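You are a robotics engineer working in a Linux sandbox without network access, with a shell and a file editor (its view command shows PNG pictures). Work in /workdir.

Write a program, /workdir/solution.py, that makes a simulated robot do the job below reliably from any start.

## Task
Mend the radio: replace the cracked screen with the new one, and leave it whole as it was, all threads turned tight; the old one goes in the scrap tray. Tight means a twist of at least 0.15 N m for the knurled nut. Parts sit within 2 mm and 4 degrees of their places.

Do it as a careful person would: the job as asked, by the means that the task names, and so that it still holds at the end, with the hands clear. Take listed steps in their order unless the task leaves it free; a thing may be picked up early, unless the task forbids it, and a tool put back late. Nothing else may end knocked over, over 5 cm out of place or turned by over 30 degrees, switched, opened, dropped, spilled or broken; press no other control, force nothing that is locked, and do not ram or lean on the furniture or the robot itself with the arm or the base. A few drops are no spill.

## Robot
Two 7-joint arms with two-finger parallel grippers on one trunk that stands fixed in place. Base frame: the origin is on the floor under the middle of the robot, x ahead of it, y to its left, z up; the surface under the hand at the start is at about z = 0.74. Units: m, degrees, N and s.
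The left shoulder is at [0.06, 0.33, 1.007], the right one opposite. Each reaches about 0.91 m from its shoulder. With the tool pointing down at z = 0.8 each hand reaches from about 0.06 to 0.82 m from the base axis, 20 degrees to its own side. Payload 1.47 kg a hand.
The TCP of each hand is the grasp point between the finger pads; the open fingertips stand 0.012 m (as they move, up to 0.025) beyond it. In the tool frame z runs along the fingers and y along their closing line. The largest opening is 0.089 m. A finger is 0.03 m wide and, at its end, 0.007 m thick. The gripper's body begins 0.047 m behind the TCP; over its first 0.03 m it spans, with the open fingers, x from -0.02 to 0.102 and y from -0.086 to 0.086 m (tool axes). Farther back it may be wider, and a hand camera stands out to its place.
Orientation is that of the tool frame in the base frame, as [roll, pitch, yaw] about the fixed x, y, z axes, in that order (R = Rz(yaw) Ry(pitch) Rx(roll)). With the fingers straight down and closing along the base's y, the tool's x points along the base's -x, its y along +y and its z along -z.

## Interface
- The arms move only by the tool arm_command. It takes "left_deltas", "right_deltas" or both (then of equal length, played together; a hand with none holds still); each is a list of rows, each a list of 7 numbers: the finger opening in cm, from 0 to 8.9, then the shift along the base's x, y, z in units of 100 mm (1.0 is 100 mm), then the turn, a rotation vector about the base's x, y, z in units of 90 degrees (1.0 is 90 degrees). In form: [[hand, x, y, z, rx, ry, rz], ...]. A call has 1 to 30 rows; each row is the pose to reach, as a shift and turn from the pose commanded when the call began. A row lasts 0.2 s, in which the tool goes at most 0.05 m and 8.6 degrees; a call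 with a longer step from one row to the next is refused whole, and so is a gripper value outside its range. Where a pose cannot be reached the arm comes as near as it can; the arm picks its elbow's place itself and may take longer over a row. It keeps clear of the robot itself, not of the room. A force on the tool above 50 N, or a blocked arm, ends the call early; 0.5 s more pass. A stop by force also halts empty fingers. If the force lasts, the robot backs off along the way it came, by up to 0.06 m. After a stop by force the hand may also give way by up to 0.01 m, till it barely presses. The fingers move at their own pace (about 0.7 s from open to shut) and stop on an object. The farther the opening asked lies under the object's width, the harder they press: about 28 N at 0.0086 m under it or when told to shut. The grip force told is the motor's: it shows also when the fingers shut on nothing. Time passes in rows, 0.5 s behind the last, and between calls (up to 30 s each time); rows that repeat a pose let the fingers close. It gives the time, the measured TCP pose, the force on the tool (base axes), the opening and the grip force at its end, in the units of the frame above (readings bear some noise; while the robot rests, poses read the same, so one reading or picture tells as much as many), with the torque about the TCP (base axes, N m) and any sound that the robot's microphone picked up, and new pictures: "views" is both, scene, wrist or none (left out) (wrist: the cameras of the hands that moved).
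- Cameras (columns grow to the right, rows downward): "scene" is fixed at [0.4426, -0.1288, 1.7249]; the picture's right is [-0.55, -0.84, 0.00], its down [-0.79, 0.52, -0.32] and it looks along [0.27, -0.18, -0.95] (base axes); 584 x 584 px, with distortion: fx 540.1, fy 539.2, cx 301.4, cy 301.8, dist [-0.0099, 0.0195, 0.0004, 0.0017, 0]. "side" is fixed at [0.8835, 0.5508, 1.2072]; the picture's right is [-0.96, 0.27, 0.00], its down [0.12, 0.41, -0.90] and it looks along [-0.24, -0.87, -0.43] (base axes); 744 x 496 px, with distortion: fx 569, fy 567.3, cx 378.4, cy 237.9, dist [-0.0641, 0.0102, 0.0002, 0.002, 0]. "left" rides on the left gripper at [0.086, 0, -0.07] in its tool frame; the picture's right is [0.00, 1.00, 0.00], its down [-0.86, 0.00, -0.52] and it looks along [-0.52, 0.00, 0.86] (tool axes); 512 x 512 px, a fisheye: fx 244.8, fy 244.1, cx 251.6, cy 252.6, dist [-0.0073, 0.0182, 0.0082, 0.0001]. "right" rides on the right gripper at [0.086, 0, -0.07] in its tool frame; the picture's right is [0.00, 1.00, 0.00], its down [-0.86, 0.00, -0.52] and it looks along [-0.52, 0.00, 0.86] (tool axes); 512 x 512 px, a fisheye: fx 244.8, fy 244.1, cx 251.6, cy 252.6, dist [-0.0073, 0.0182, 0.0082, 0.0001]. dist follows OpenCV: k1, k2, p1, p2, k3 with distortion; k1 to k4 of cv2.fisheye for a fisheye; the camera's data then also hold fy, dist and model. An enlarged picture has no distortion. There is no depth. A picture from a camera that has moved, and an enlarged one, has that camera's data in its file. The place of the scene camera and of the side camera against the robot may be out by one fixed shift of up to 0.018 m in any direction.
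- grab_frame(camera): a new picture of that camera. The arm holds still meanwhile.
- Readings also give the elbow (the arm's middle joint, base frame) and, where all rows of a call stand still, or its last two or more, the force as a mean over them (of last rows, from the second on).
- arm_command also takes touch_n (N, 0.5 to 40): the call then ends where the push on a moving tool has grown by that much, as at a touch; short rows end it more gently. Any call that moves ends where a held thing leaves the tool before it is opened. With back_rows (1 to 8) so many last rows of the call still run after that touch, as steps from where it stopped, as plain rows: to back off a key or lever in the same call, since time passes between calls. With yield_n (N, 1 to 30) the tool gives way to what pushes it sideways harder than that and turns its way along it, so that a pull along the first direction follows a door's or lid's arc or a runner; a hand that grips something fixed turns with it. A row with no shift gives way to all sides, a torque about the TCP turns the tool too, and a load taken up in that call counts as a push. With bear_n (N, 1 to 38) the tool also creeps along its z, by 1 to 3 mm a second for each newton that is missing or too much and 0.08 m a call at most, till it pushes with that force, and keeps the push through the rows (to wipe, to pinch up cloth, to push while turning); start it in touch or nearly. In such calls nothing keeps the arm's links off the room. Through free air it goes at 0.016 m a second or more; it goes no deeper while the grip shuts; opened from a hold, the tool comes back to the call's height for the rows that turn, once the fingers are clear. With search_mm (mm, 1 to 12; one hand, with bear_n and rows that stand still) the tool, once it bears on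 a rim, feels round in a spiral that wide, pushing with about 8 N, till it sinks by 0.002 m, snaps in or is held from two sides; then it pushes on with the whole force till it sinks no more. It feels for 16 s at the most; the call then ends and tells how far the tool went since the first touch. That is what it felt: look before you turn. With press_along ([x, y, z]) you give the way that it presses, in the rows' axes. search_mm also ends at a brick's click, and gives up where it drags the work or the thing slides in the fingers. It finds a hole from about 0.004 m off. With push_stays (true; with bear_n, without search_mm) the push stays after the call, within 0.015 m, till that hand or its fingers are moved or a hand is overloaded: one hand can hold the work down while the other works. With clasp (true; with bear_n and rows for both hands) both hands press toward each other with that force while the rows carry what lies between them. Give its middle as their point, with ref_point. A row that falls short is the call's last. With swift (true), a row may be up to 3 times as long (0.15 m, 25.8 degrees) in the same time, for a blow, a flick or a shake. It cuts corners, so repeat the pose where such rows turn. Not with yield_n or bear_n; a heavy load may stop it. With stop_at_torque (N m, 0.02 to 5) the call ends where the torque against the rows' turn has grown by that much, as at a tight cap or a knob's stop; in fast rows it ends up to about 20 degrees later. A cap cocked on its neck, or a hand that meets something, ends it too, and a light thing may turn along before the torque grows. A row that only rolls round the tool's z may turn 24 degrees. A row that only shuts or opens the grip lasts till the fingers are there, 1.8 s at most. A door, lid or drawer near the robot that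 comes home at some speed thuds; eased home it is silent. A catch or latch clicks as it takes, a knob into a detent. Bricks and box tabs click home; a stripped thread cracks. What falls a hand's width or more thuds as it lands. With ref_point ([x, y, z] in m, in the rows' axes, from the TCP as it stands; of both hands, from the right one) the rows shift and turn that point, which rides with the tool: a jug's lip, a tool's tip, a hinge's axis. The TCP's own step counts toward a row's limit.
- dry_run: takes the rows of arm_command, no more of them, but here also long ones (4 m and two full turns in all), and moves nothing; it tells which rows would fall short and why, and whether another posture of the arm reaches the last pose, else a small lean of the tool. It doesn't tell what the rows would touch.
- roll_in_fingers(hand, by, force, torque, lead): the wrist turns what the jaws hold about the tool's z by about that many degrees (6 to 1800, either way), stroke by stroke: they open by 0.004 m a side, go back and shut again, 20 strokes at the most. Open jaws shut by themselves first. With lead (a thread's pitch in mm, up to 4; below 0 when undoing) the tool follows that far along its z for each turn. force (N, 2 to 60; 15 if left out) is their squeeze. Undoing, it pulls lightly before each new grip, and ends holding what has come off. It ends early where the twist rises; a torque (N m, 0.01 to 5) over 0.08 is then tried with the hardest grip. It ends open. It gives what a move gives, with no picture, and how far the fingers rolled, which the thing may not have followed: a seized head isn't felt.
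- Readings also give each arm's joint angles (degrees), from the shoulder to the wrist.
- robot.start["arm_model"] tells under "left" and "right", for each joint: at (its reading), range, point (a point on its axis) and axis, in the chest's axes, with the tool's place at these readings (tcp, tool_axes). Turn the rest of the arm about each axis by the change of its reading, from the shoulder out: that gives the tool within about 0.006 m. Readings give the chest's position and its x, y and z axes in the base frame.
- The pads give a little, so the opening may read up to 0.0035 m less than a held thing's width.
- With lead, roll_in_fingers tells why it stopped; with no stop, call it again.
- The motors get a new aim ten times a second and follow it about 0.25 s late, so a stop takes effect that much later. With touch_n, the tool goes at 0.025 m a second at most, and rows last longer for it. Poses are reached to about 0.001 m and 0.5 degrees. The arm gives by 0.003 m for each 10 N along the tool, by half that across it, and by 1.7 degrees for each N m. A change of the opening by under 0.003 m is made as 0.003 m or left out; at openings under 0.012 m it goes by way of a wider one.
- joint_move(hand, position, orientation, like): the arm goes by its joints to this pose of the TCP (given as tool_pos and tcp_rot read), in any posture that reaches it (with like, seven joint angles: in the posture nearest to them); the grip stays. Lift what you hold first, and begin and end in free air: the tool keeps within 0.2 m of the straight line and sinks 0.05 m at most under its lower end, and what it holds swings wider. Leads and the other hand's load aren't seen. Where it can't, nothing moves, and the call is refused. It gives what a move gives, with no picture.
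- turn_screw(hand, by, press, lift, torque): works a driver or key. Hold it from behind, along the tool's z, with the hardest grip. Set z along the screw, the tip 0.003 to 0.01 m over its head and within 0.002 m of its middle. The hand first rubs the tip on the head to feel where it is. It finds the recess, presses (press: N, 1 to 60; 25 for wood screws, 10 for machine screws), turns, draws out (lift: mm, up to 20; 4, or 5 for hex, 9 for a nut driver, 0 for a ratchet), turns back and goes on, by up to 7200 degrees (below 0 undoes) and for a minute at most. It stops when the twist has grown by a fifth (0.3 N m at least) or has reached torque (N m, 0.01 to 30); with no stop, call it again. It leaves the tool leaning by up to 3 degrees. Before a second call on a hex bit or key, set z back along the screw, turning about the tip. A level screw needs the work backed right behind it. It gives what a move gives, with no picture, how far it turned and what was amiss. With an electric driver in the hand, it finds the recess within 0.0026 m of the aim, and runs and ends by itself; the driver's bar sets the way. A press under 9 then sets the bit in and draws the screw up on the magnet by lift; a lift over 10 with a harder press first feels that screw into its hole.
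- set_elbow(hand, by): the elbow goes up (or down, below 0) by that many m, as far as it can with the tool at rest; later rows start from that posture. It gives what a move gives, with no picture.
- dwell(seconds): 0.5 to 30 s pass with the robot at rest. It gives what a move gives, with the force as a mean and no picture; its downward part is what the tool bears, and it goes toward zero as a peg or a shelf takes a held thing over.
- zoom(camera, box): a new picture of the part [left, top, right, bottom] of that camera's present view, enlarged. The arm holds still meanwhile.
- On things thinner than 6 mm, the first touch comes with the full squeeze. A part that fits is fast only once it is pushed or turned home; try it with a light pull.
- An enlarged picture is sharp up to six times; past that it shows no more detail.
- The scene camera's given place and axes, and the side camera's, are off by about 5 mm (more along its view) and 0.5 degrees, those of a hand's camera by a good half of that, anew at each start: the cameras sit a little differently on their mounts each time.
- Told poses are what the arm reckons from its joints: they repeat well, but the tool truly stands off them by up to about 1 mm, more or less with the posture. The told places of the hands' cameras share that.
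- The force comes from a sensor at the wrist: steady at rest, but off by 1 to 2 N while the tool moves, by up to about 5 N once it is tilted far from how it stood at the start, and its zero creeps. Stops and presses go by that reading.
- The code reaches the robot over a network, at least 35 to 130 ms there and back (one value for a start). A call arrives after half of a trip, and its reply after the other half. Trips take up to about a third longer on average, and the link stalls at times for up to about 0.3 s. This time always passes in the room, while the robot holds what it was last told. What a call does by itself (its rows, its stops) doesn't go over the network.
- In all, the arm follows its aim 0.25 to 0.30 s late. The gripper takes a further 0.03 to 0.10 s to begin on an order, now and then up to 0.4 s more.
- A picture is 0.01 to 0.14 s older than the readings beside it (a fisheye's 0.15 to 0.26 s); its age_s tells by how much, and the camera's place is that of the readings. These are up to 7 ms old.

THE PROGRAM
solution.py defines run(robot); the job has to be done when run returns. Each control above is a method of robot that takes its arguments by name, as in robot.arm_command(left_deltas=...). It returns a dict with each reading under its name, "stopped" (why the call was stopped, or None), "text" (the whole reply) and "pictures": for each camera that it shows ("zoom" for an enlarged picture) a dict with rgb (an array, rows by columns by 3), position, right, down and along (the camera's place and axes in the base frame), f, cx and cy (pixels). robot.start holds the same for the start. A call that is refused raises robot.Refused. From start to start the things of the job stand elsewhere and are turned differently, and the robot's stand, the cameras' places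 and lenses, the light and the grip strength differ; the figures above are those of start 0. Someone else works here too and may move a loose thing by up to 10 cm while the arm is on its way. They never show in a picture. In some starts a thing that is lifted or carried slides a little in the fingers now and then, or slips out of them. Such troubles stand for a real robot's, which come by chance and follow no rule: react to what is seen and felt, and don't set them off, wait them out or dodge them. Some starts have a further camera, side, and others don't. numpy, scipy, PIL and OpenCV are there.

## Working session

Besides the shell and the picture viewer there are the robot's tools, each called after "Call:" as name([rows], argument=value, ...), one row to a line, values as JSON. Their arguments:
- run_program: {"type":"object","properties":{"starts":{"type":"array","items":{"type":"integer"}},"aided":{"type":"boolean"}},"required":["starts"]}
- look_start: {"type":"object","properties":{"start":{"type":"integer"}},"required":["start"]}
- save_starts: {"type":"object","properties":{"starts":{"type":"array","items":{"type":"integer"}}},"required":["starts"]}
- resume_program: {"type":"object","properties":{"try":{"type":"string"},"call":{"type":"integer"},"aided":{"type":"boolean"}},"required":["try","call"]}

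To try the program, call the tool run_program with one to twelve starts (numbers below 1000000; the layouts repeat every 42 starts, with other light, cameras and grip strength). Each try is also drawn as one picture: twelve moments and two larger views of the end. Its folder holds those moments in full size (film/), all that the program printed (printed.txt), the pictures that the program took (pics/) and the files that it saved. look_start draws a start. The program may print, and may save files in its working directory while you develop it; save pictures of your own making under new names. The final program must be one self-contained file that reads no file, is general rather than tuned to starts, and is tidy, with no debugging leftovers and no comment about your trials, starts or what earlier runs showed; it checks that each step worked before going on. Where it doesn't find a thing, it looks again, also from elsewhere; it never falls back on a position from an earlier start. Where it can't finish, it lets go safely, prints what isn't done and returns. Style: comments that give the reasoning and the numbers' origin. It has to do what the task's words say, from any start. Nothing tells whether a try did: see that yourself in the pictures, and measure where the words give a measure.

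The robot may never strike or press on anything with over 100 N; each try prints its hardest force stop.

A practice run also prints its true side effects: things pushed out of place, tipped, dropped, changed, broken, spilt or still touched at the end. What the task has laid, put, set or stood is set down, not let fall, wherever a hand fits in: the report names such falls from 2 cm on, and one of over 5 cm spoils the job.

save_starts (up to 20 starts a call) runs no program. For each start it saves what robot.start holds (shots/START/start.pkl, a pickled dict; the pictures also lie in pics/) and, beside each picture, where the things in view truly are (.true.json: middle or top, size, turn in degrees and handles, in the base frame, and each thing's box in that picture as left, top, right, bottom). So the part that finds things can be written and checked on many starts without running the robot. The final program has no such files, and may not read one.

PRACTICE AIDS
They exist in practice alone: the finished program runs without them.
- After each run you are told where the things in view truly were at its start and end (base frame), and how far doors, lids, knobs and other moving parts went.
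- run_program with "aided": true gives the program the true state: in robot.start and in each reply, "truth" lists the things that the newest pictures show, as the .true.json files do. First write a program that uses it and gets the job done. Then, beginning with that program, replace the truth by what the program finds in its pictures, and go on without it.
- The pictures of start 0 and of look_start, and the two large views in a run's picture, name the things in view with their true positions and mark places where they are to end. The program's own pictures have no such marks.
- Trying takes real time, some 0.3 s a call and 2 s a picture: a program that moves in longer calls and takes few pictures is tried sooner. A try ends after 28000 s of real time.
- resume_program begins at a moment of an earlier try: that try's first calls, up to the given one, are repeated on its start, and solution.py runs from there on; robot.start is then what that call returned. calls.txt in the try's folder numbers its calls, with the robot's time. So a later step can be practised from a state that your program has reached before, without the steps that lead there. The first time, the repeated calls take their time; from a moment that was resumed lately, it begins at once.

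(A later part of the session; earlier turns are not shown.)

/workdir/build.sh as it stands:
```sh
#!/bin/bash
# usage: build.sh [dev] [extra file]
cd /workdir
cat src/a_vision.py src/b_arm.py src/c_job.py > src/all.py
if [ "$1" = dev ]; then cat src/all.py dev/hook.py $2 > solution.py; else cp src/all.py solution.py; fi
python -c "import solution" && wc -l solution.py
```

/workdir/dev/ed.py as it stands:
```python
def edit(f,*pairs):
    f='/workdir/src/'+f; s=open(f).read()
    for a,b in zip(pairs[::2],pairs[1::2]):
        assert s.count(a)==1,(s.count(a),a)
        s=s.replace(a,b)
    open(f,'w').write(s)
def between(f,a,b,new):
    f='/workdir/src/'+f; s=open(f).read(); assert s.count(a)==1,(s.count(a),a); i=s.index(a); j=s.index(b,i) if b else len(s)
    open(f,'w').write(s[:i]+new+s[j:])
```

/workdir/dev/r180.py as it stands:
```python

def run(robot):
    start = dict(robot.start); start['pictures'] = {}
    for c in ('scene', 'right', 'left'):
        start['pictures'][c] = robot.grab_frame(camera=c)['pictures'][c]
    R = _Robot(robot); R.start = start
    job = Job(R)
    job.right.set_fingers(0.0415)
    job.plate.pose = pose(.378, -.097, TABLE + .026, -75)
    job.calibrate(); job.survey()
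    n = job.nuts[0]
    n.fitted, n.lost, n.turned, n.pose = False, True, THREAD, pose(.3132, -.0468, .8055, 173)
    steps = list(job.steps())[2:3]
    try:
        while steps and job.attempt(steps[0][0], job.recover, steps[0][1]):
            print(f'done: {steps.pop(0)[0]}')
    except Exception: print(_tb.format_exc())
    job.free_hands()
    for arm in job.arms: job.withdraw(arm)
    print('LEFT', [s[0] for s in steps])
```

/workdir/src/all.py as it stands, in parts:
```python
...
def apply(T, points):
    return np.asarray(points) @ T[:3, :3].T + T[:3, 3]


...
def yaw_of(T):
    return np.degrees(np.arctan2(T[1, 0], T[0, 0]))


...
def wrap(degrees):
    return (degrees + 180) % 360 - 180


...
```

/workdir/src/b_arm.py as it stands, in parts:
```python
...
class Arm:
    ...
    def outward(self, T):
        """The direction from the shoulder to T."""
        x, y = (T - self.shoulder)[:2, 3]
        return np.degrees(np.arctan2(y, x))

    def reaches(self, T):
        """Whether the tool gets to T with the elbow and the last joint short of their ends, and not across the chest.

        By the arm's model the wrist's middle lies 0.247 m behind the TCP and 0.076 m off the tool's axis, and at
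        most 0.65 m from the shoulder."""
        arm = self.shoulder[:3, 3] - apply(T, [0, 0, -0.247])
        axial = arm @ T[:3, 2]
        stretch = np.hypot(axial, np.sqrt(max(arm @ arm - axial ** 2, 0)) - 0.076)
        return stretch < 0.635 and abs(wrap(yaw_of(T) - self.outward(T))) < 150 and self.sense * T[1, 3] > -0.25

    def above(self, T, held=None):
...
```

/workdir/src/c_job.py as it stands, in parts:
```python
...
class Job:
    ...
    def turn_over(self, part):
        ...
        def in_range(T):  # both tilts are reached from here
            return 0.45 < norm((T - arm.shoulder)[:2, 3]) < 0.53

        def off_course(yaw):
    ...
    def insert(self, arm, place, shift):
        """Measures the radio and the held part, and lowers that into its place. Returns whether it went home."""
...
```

View /workdir/v/reach.png

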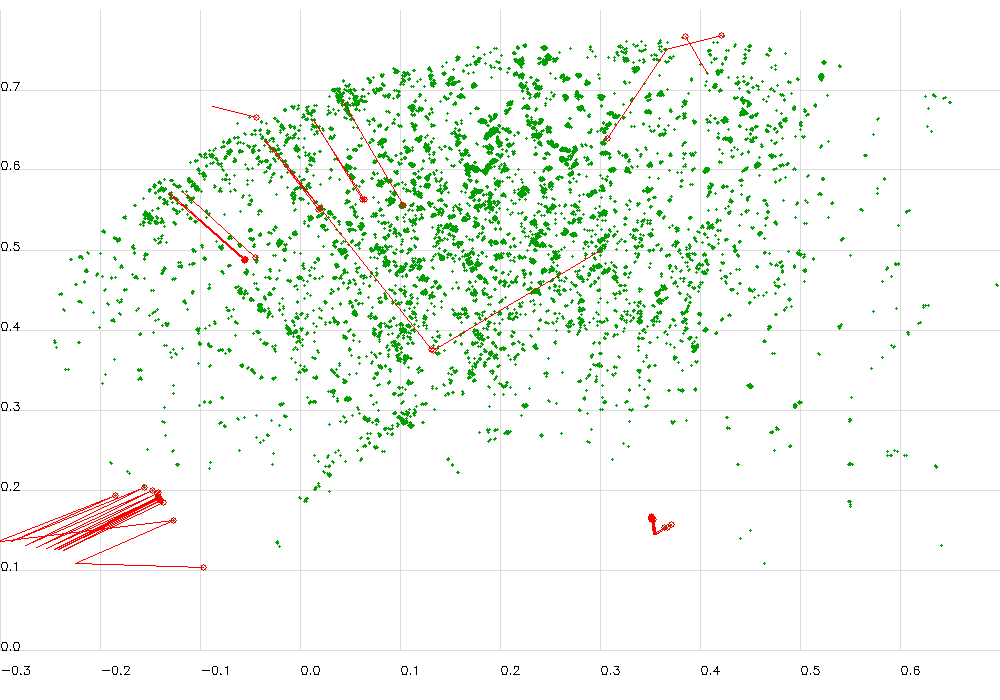

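```bash
cd /workdir && python - <<'E'
import sys; sys.path.insert(0,'dev')
from ed import edit
edit('b_arm.py','''        """Whether the tool gets to T with the elbow and the last joint short of their ends, and not across the chest.

        By the arm's model the wrist's middle lies 0.247 m behind the TCP and 0.076 m off the tool's axis, and at
        most 0.65 m from the shoulder."""
        arm = self.shoulder[:3, 3] - apply(T, [0, 0, -0.247])
        axial = arm @ T[:3, 2]
        stretch = np.hypot(axial, np.sqrt(max(arm @ arm - axial ** 2, 0)) - 0.076)
        return stretch < 0.635 and abs(wrap(yaw_of(T) - self.outward(T))) < 150 and self.sense * T[1, 3] > -0.25
''','''        """Whether the tool gets to T with the elbow and the last joint short of their ends, and clear of the chest.

        By the arm's model the wrist's middle lies 0.247 m behind the TCP and 0.076 m off the tool's axis, and at
        most 0.65 m from the shoulder. The arm keeps it some 0.2 m ahead of the chest's middle."""
        wrist = apply(T, [0, 0, -0.247])
        arm = self.shoulder[:3, 3] - wrist
        axial = arm @ T[:3, 2]
        stretch = np.hypot(axial, np.sqrt(max(arm @ arm - axial ** 2, 0)) - 0.076)
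        return (stretch < 0.635 and abs(wrap(yaw_of(T) - self.outward(T))) < 150
                and wrist[0] > 0.21 and self.sense * T[1, 3] > -0.25)
''')
edit('c_job.py','''            return 0.45 < norm((T - arm.shoulder)[:2, 3]) < 0.53
''','''            return 0.45 < norm((T - arm.shoulder)[:2, 3]) < 0.53 and abs(arm.outward(T)) < 55
''')
E
./build.sh && (time python dev/mock.py) 2>&1 | cut -c1-150 | tail -48; ./build.sh dev dev/r180.py
```

```text
1435 solution.py
0 OK t 684 tilt 20 {'left', 'right'} [] ['the radio is mended']
1 OK t 639 tilt 0 {'right'} [] ['the radio is mended']
2 OK t 667 tilt 5 {'right'} [] ['the radio is mended']
3 OK t 685 tilt 20 {'left', 'right'} [] ['the radio is mended']
4 OK t 680 tilt 5 {'left', 'right'} [] ['the radio is mended']
5 OK t 643 tilt 0 {'right'} [] ['the radio is mended']
6 OK t 681 tilt 0 {'left', 'right'} [] ['the radio is mended']
7 OK t 680 tilt 0 {'left', 'right'} [] ['the radio is mended']
8 OK t 643 tilt 0 {'right'} [] ['the radio is mended']
9 OK t 686 tilt 0 {'left', 'right'} [] ['the radio is mended']
10 OK t 685 tilt 30 {'left', 'right'} [] ['the radio is mended']
11 OK t 717 tilt 20 {'left', 'right'} [] ['the radio is mended']
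12 OK t 643 tilt 0 {'right'} [] ['the radio is mended']
13 OK t 683 tilt 0 {'left', 'right'} [] ['the radio is mended']
14 OK t 648 tilt 0 {'right'} [] ['the radio is mended']
15 OK t 686 tilt 25 {'left', 'right'} [] ['the radio is mended']
16 OK t 647 tilt 0 {'right'} [] ['the radio is mended']
17 OK t 680 tilt 0 {'left', 'right'} [] ['the radio is mended']
18 OK t 686 tilt 20 {'left', 'right'} [] ['the radio is mended']
19 OK t 639 tilt 0 {'right'} [] ['the radio is mended']
20 OK t 682 tilt 5 {'left', 'right'} [] ['the radio is mended']
21 OK t 709 tilt 5 {'left', 'right'} [] ['the radio is mended']
22 OK t 717 tilt 20 {'left', 'right'} [] ['the radio is mended']
23 OK t 643 tilt 0 {'right'} [] ['the radio is mended']
24 OK t 682 tilt 0 {'left', 'right'} [] ['the radio is mended']
25 OK t 665 tilt 5 {'right'} [] ['the radio is mended']
26 OK t 686 tilt 5 {'left', 'right'} [] ['the radio is mended']
27 OK t 680 tilt 0 {'left', 'right'} [] ['the radio is mended']
28 OK t 715 tilt 20 {'left', 'right'} [] ['the radio is mended']
29 OK t 684 tilt 0 {'left', 'right'} [] ['the radio is mended']
30 OK t 643 tilt 0 {'right'} [] ['the radio is mended']
31 OK t 702 tilt 20 {'left', 'right'} [] ['the radio is mended']
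32 OK t 710 tilt 15 {'left', 'right'} [] ['the radio is mended']
33 OK t 681 tilt 15 {'left', 'right'} [] ['the radio is mended']
34 OK t 685 tilt 0 {'left', 'right'} [] ['the radio is mended']
35 OK t 641 tilt 0 {'right'} [] ['the radio is mended']
36 OK t 704 tilt 5 {'left', 'right'} [] ['the radio is mended']
37 OK t 683 tilt 40 {'left', 'right'} [] ['the radio is mended']
38 OK t 665 tilt 5 {'right'} [] ['the radio is mended']
39 OK t 637 tilt 0 {'right'} [] ['the radio is mended']
40 OK t 643 tilt 0 {'right'} [] ['the radio is mended']
41 OK t 648 tilt 0 {'right'} [] ['the radio is mended']

real	0m38.828s
user	0m38.733s
sys	0m0.289s
1544 solution.py
```

Call:
resume_program(try="046_start180", call=128, aided=true)

```text
start 180: the program ran to its end; ended at 365 s after 82 calls; force stops 0; side effects: none; picture: runs/048_start180/film.png
truly, at the start (base frame, m): radio body middle [0.398, -0.092, 0.773], turned -76.0 degrees; new screen middle [0.424, 0.072, 0.749], turned -177.0 degrees; screen frame middle [0.334, -0.108, 0.775], turned -76.0 degrees; face plate middle [0.378, -0.097, 0.783], turned -76.0 degrees; knurled nut middle [0.314, -0.047, 0.789], turned -76.0 degrees; knurled nut middle [0.346, -0.171, 0.789], turned -76.0 degrees; cracked screen middle [0.334, -0.108, 0.77], turned -76.0 degrees; scrap top [0.618, 0.022, 0.744], turned -98.0 degrees; scrap tray middle [0.618, 0.022, 0.752], turned -98.0 degrees; leaflet middle [0.822, -0.086, 0.873], turned -98.0 degrees
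truly, at the end (base frame, m): radio body middle [0.398, -0.097, 0.773], turned -74.0 degrees; new screen middle [0.424, 0.072, 0.749], turned -177.0 degrees; screen frame middle [0.335, -0.115, 0.775], turned -74.0 degrees; face plate middle [0.379, -0.102, 0.783], turned -74.0 degrees; knurled nut middle [0.569, -0.2, 0.747], turned -112.0 degrees; knurled nut middle [0.349, -0.178, 0.789], turned -74.0 degrees; cracked screen middle [0.335, -0.115, 0.77], turned -74.0 degrees; scrap top [0.618, 0.022, 0.744], turned -98.0 degrees
LEFT []
```

```bash
cd /workdir && grep -n -v -E "recog|cand " runs/048_start180/log.txt | cut -c1-260 | sed -n '20,$p' | grep -v "askew NUT \|askew NUT_flip" | head -90
```

```text
23:    [ 251.5 #22] r move 7 [  4.15  78.32  52.21 -65.35 -14.08  22.4    0.27]  -> [604.7  12.8 904.5] [179.9, -0.1, 32.2] F [0.3, 0.3, 0.2] Mz 0.01 w 0.0416 g 0.1 j -113 -51 122 -20 | 
24:    [ 254.6 #23] r move 12 [   4.15 -104.78 -313.27   65.42    0.02    0.04  -32.22]  -> [ 499.9 -300.   970.2] [-179.8, 0.2, 0.2] F [0.2, 0.0, -0.1] Mz 0.0 w 0.0416 g 0.0 j -81 -28 74 -19 | 
25:    [ 257.0 #24] r go 1 [0 0 0 0 0 0 0] {'hand': 'right', 'position': [0.5, -0.3, 0.97], 'orientation': [180, 0, 0], 'like': [0, 0, 0, 115, 0, 65, 0]} -> [ 500.4 -300.1  969.7] [-180.0, -0.2, -0.1] F [0.2, -0.1, 0.1] Mz 0.01 w 0.0416 g 0.1 j 2 -5 1 3 | 
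26:    [ 260.1 #25] r move 12 [  4.15 104.42 313.57 -65.08  -0.06   0.19  32.33]  -> [604.5  13.4 905.1] [-179.9, 0.2, 32.3] F [0.1, 0.2, -0.1] Mz -0.01 w 0.0416 g 0.0 j 22 38 13 4 | 
28:    [ 264.4 #27] r move 17 [   4.15 -274.72 -463.45  145.24   -0.03   -0.06  -61.01]  -> [ 329.1 -450.  1049.8] [179.8, 0.3, -28.7] F [0.3, 0.5, 0.1] Mz 0.0 w 0.0416 g 0.0 j -9 -36 -10 11 | 
30:    [ 269.1 #29] r move 17 [  4.15  98.27 524.   -79.94   0.08  -0.09  76.41]  -> [428.1  74.5 969.5] [180.0, 0.3, 47.7] F [0.3, -0.1, 0.2] Mz 0.0 w 0.0416 g 0.2 j 25 16 25 5 | 
32:    [ 271.3 #31] r move 7 [   4.15  -30.79  -32.2  -122.85    0.07   -0.06    0.12]  -> [396.8  42.  847.4] [180.0, 0.3, 47.7] F [0.1, 0.0, 0.1] Mz 0.0 w 0.0416 g 0.0 j 24 16 24 6 | 
34:  [ 271.3 #32] spot face plate (415.0 -350.0 740.0 | 0.0 0.0 0.0)
35:  [ 271.3 #32] step unscrew the left nut
36:    [ 273.8 #33] r move 8 [   4.15  -33.31 -147.15   74.88    0.06   -0.07  -11.27]  -> [ 363.5 -105.2  921.9] [180.0, 0.0, 36.5] F [0.4, 0.0, -0.3] Mz 0.0 w 0.0416 g 0.1 j 16 -15 18 -4 | 
38:    [ 275.9 #35] r move 6 [  4.15 -77.17  28.57 -43.97   0.     0.    11.7 ]  -> [286.5 -77.4 877.8] [180.0, -0.3, 48.3] F [0.2, 0.2, 0.1] Mz -0.01 w 0.0416 g 0.0 j 24 -19 23 -8 | 
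60:  [ 275.9 #36] askew NUT_edge sight<look (313.4 -36.9 772.0 | -0.4 -3.2 -85.6) d (-0.9 2.9 11.2 | -0.4 -3.2 -0.5) q 0.98 pic 36
61:    [ 280.1 #37] r move 4 [ 4.15  0.74  9.7  -3.69 -0.07  0.06  0.92]  -> [287.  -66.9 874.4] [-180.0, -0.3, 49.0] F [0.2, 0.0, -0.1] Mz 0.0 w 0.0416 g 0.0 j 24 -17 24 -7 | 
80:  [ 280.1 #38] askew NUT_edge sight<look (317.4 -38.7 773.5 | 18.4 -8.3 -86.1) d (2.2 3.8 1.4 | 18.8 -5.1 -0.6) q 0.77 pic 38
83:  [ 280.1 #38] askew NUT_edge sight<look (313.4 -39.2 771.6 | 0.0 0.0 -84.9) d (-0.3 0.4 1.4 | 0.0 0.0 0.1) q 0.66 pic 38
84:  [ 280.1 #38] spot left nut (570.0 -200.0 740.0 | 0.0 0.0 0.0)
85:    [ 288.9 #39] r move 22 [  3.1   46.33  34.39 -30.29  30.78  26.65 128.1 ]  -> [333.9 -32.5 844.9] [-170.1, -31.0, 178.8] F [-0.1, -0.2, 0.0] Mz -0.02 w 0.0308 g 0.0 j 34 20 6 -145 | 
86:    [ 289.9 #40] r move 2 [3.1 0.  0.  0.  0.  0.  0. ]  -> [333.8 -32.7 844.8] [-170.1, -31.0, 178.7] F [0.0, -0.1, -0.1] Mz -0.01 w 0.0308 g 0.0 j 34 20 6 -145 | 
87:  [ 289.9 #41] fit NUT_edge confirm<pick (320.5 -37.2 774.9 | 18.7 -7.5 -88.4) d (-1.1 3.5 0.4 | -0.0 0.0 -2.3) q 0.84 pic 41
88:    [ 291.5 #42] r move 4 [ 3.1   3.27  0.3  -0.24  0.81 -0.21 -2.19]  -> [337.1 -32.3 843.4] [-170.9, -31.2, 177.0] F [0.1, -0.4, 0.2] Mz -0.04 w 0.0308 g 0.1 j 33 20 6 -144 | 
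89:    [ 293.8 #43] r move 8 [  3.1   -0.07  -0.03 -36.47   0.07  -0.08  -0.02] {'touch_n': 5} -> [336.6 -31.6 808.2] [-171.5, -30.9, 177.4] F [-0.2, 1.2, 1.6] Mz 0.02 w 0.0308 g 0.7 j 33 23 6 -145 | 
90:    [ 295.4 #44] r set_fingers 1 [0. 0. 0. 0. 0. 0. 0.]  -> [336.2 -27.6 810. ] [-172.1, -31.0, 177.8] F [-1.0, 7.7, 3.3] Mz -0.03 w 0.014 g 27.8 j 33 23 6 -146 | 
91:    [ 297.3 #45] r move 6 [ 0.  0.  0. 45.  0.  0.  0.]  -> [336.5 -32.1 853.1] [-171.3, -31.0, 177.2] F [0.3, -0.6, -0.2] Mz -0.06 w 0.014 g 28.2 j 33 19 7 -144 | 
92:  [ 297.3 #45] spot left nut (570.0 -200.0 740.0 | 0.0 0.0 0.0)
93:    [ 303.9 #46] r move 22 [   0.    139.67  -89.64   -3.78   17.84   -4.5  -161.48]  -> [ 476.8 -122.5  849.2] [-177.2, -42.8, 18.2] F [0.2, 0.4, -0.3] Mz -0.03 w 0.014 g 27.7 j -20 13 58 -24 | 
94:    [ 307.8 #47] r move 16 [  0.    82.53 -52.97  -2.23  -6.56  -5.49 -95.81]  -> [ 558.8 -175.3  846.7] [178.5, -50.0, -74.5] F [0.4, 0.5, 0.8] Mz -0.05 w 0.014 g 27.8 j 29 71 20 -50 | 
95:    [ 309.3 #48] r move 4 [ 0.    0.08  0.09 -0.11  0.03 -0.04 -0.02]  -> [ 558.9 -175.3  846.7] [178.5, -50.0, -74.5] F [0.3, 0.2, 0.9] Mz -0.03 w 0.014 g 27.6 j 29 71 20 -50 | 
96:    [ 312.6 #49] r move 13 [  0.     0.05   0.09 -64.11   0.03  -0.04  -0.02] {'touch_n': 4} -> [ 558.9 -174.3  782.7] [178.5, -50.0, -74.5] F [0.2, 0.6, 0.9] Mz -0.04 w 0.014 g 28.5 j 30 80 20 -49 | 
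97:    [ 315.2 #50] r move 11 [  0.   0.   0. -20.   0.  -0.   0.] {'touch_n': 2.5} -> [ 559.6 -174.9  767.8] [178.5, -50.0, -74.5] F [0.8, -0.1, 1.7] Mz -0.08 w 0.014 g 28.2 j 31 84 20 -50 | stopped in row 10 (right hand): TOUCH
98:    [ 316.3 #51] r move 3 [ 0.    0.    0.   -5.46  0.   -0.    0.  ] {'touch_n': 2.5} -> [ 559.6 -174.8  767.8] [178.5, -50.0, -74.5] F [0.4, -0.3, 1.5] Mz -0.03 w 0.014 g 27.9 j 31 84 20 -50 | stopped in row 2 (right hand): TOUCH
99:    [ 317.4 #52] r set_fingers 1 [3.1 0.  0.  0.  0.  0.  0. ]  -> [ 559.6 -174.8  767.7] [178.5, -50.0, -74.5] F [0.4, 0.1, 0.9] Mz -0.05 w 0.0304 g 0.0 j 31 84 20 -50 | 
100:    [ 318.9 #53] r move 4 [ 3.1  0.   0.  76.2  0.   0.   0. ]  -> [ 559.4 -174.8  843.8] [178.4, -50.0, -74.4] F [0.3, 0.3, 0.7] Mz -0.05 w 0.0304 g 0.0 j 29 72 21 -50 | 
101:    [ 323.7 #54] r move 21 [  3.1  -27.83 -34.89  32.25  28.86  46.96  83.38]  -> [ 531.  -209.5  876.5] [-179.8, 0.0, 14.3] F [0.3, 0.0, -0.1] Mz -0.01 w 0.0304 g 0.0 j -17 50 58 -149 | 
105:    [ 325.5 #56] r move 4 [  3.1   -4.06  -2.71 -32.32  -0.06  -0.01  -0.18]  -> [ 527.5 -212.2  844.2] [-179.8, 0.0, 14.3] F [0.2, 0.0, 0.0] Mz -0.01 w 0.0304 g 0.1 j -18 51 57 -147 | 
109:    [ 327.3 #58] r move 4 [ 3.1  -0.12 -0.3  32.19 -0.06 -0.01 -0.08]  -> [ 527.6 -212.8  876.2] [179.7, 0.1, 14.3] F [0.3, 0.1, 0.0] Mz -0.01 w 0.0304 g 0.0 j -18 49 59 -148 | 
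113:    [ 329.1 #60] r move 4 [  3.1   -1.02  -0.4  -32.23   0.09  -0.01  -0.09]  -> [ 526.  -213.3  844.2] [179.7, 0.1, 14.3] F [0.5, 0.1, -0.1] Mz 0.0 w 0.0304 g 0.1 j -18 51 57 -147 | 
117:  [ 329.1 #61] spot left nut (570.0 -200.0 740.0 | 0.0 0.0 0.0)
118:    [ 332.5 #62] r move 10 [  4.15  23.6    5.2   -0.06  13.37 -48.22   2.39]  -> [ 549.6 -207.2  843.7] [-179.9, -49.9, 16.6] F [0.0, 0.4, -0.2] Mz -0.06 w 0.0416 g 0.0 j -48 48 74 -62 | 
119:  [ 332.5 #63] fit NUT_edge confirm<pick (566.6 -203.1 732.6 | 0.0 0.0 15.6) d (1.6 -0.2 -4.3 | 0.0 0.0 -1.0) q 1.00 pic 63
120:    [ 334.2 #64] r move 4 [ 4.15  1.07  0.16  0.09 -0.01 -0.03 -1.03]  -> [ 551.  -207.6  844. ] [-179.9, -49.9, 15.6] F [0.4, 0.1, 0.1] Mz -0.01 w 0.0416 g 0.1 j -47 48 74 -61 | 
121:    [ 338.1 #65] r move 16 [  4.15  -0.06   0.   -75.07  -0.01  -0.03  -0.01] {'touch_n': 5} -> [ 550.9 -207.5  768.8] [-179.9, -49.8, 15.6] F [0.1, 0.3, 0.1] Mz -0.04 w 0.0416 g 0.0 j -40 61 60 -60 | 
122:    [ 339.3 #66] r set_fingers 1 [0. 0. 0. 0. 0. 0. 0.]  -> [ 550.9 -207.5  768.9] [-179.9, -49.9, 15.6] F [0.2, 0.5, 0.4] Mz -0.03 w 0.0248 g 28.2 j -40 61 60 -60 | 
123:    [ 342.0 #67] r move 10 [ 0.    0.    0.   75.95  0.    0.    0.  ]  -> [ 550.8 -207.9  844.6] [-179.9, -49.8, 15.6] F [0.0, 0.2, -0.3] Mz -0.04 w 0.0248 g 27.8 j -47 47 74 -61 | 
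124:    [ 346.6 #68] r move 14 [  0.    32.55  10.98  -0.87 -21.95  82.12  -1.08]  -> [ 583.  -196.8  843.7] [-180.0, 35.0, 14.2] F [0.2, -0.3, -0.1] Mz -0.03 w 0.0248 g 27.6 j 18 55 -8 -2 | 
125:    [ 348.1 #69] r move 4 [ 0.    0.1   0.06  0.09 -0.   -0.    0.03]  -> [ 583.  -196.8  843.6] [-180.0, 35.0, 14.3] F [0.3, -0.5, 0.2] Mz -0.05 w 0.0248 g 27.8 j 18 55 -8 -2 | 
126:    [ 351.3 #70] r move 13 [  0.     0.1    0.06 -64.22  -0.     0.     0.  ] {'touch_n': 4} -> [ 583.2 -196.3  779.7] [-180.0, 35.0, 14.3] F [0.4, -0.4, -0.1] Mz -0.04 w 0.0248 g 28.1 j 18 59 -7 -2 | 
127:    [ 353.5 #71] r move 11 [  0.   0.   0. -20.  -0.  -0.  -0.] {'touch_n': 2.5} -> [ 583.5 -196.3  769.3] [-180.0, 35.0, 14.3] F [0.4, -0.6, 0.5] Mz -0.05 w 0.0248 g 28.5 j 18 60 -7 -2 | stopped in row 8 (right hand): TOUCH
128:    [ 354.6 #72] r move 5 [ 0.    0.    0.   -9.64 -0.   -0.   -0.  ] {'touch_n': 2.5} -> [ 583.4 -196.4  769.3] [-180.0, 35.1, 14.3] F [0.2, -0.8, 0.3] Mz -0.05 w 0.0248 g 28.3 j 18 60 -7 -2 | stopped in row 2 (right hand): TOUCH
129:    [ 355.7 #73] r set_fingers 1 [4.15 0.   0.   0.   0.   0.   0.  ]  -> [ 583.4 -196.3  769.3] [-180.0, 35.1, 14.3] F [0.3, -0.5, 0.1] Mz -0.04 w 0.0407 g 0.1 j 18 60 -7 -2 | 
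130:    [ 357.1 #74] r move 4 [ 4.15  0.    0.   74.7   0.    0.    0.  ]  -> [ 583.5 -196.2  844. ] [-180.0, 35.0, 14.3] F [0.4, -0.5, 0.1] Mz -0.05 w 0.0407 g 0.1 j 18 55 -7 -2 | 
131:    [ 359.4 #75] r move 8 [  4.15 -65.28 -16.73  32.25   8.64 -33.92  -0.01]  -> [ 518.4 -213.1  875.7] [179.7, 0.2, 14.0] F [0.3, -0.1, -0.1] Mz -0.01 w 0.0407 g 0.0 j 23 7 -9 0 | 
135:    [ 361.3 #77] r move 4 [  4.15  12.19   3.07 -31.93   0.1   -0.04   0.09]  -> [ 530.5 -209.4  843.6] [179.9, -0.1, 14.1] F [0.2, -0.3, -0.2] Mz -0.01 w 0.0407 g 0.1 j 23 12 -9 -1 | 
139:done: unscrew the left nut
140:    [ 365.0 #79] r move 13 [   4.15 -200.4  -240.05  206.01    0.03    0.03  -36.6 ]  -> [ 329.8 -449.4 1050. ] [179.9, 0.0, -22.4] F [0.3, 0.0, 0.1] Mz -0.01 w 0.0407 g 0.1 j 3 -39 -19 12 | 
141:LEFT []
```

View /workdir/runs/048_start180/film.png

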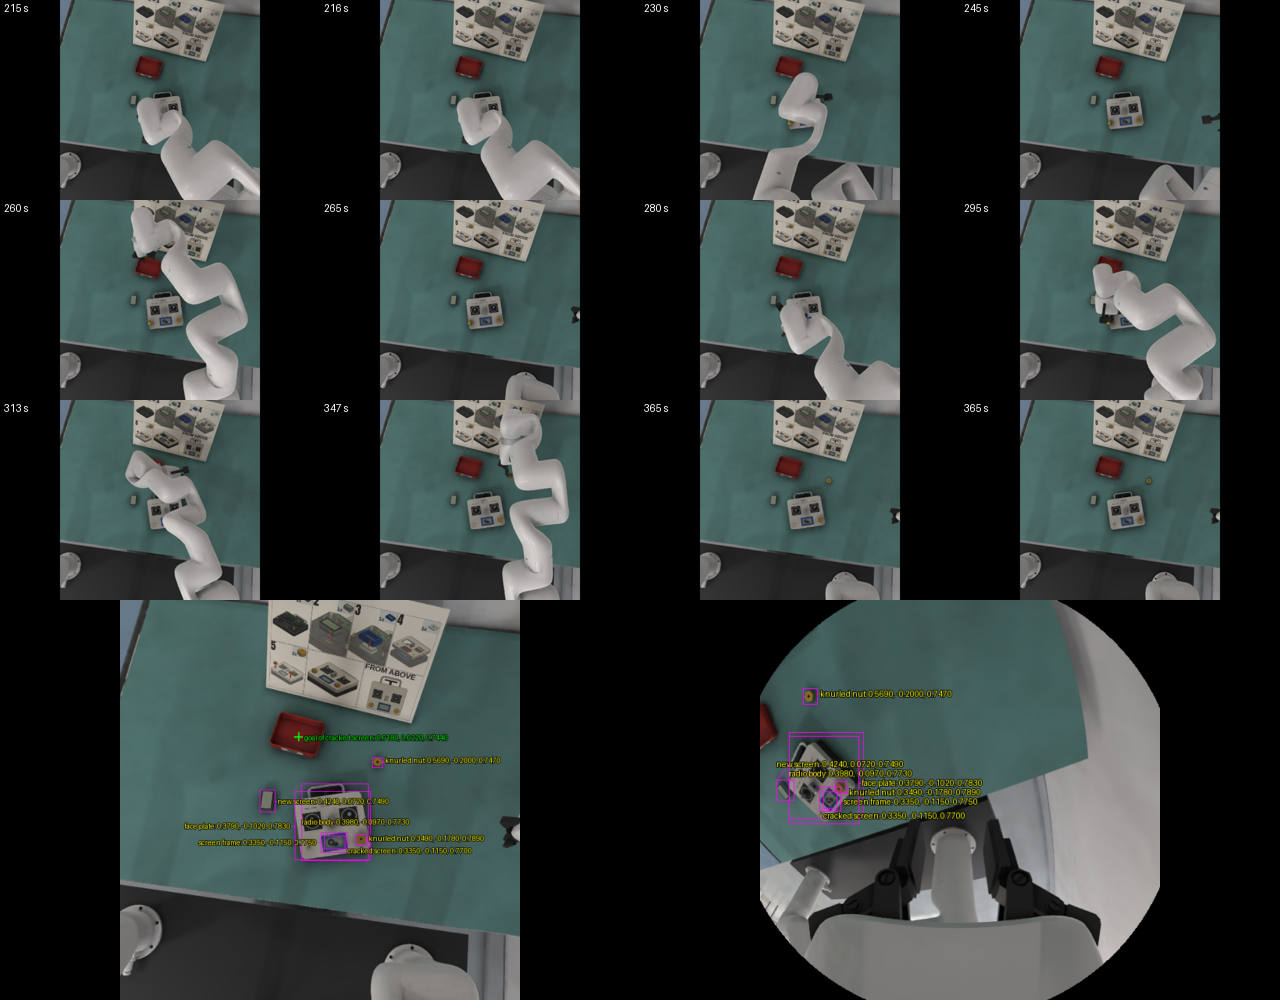

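```bash
cd /workdir && rm -rf old/src_048 && cp -r src old/src_048 && ./build.sh dev dev/drop.py
```

```text
1559 solution.py
```

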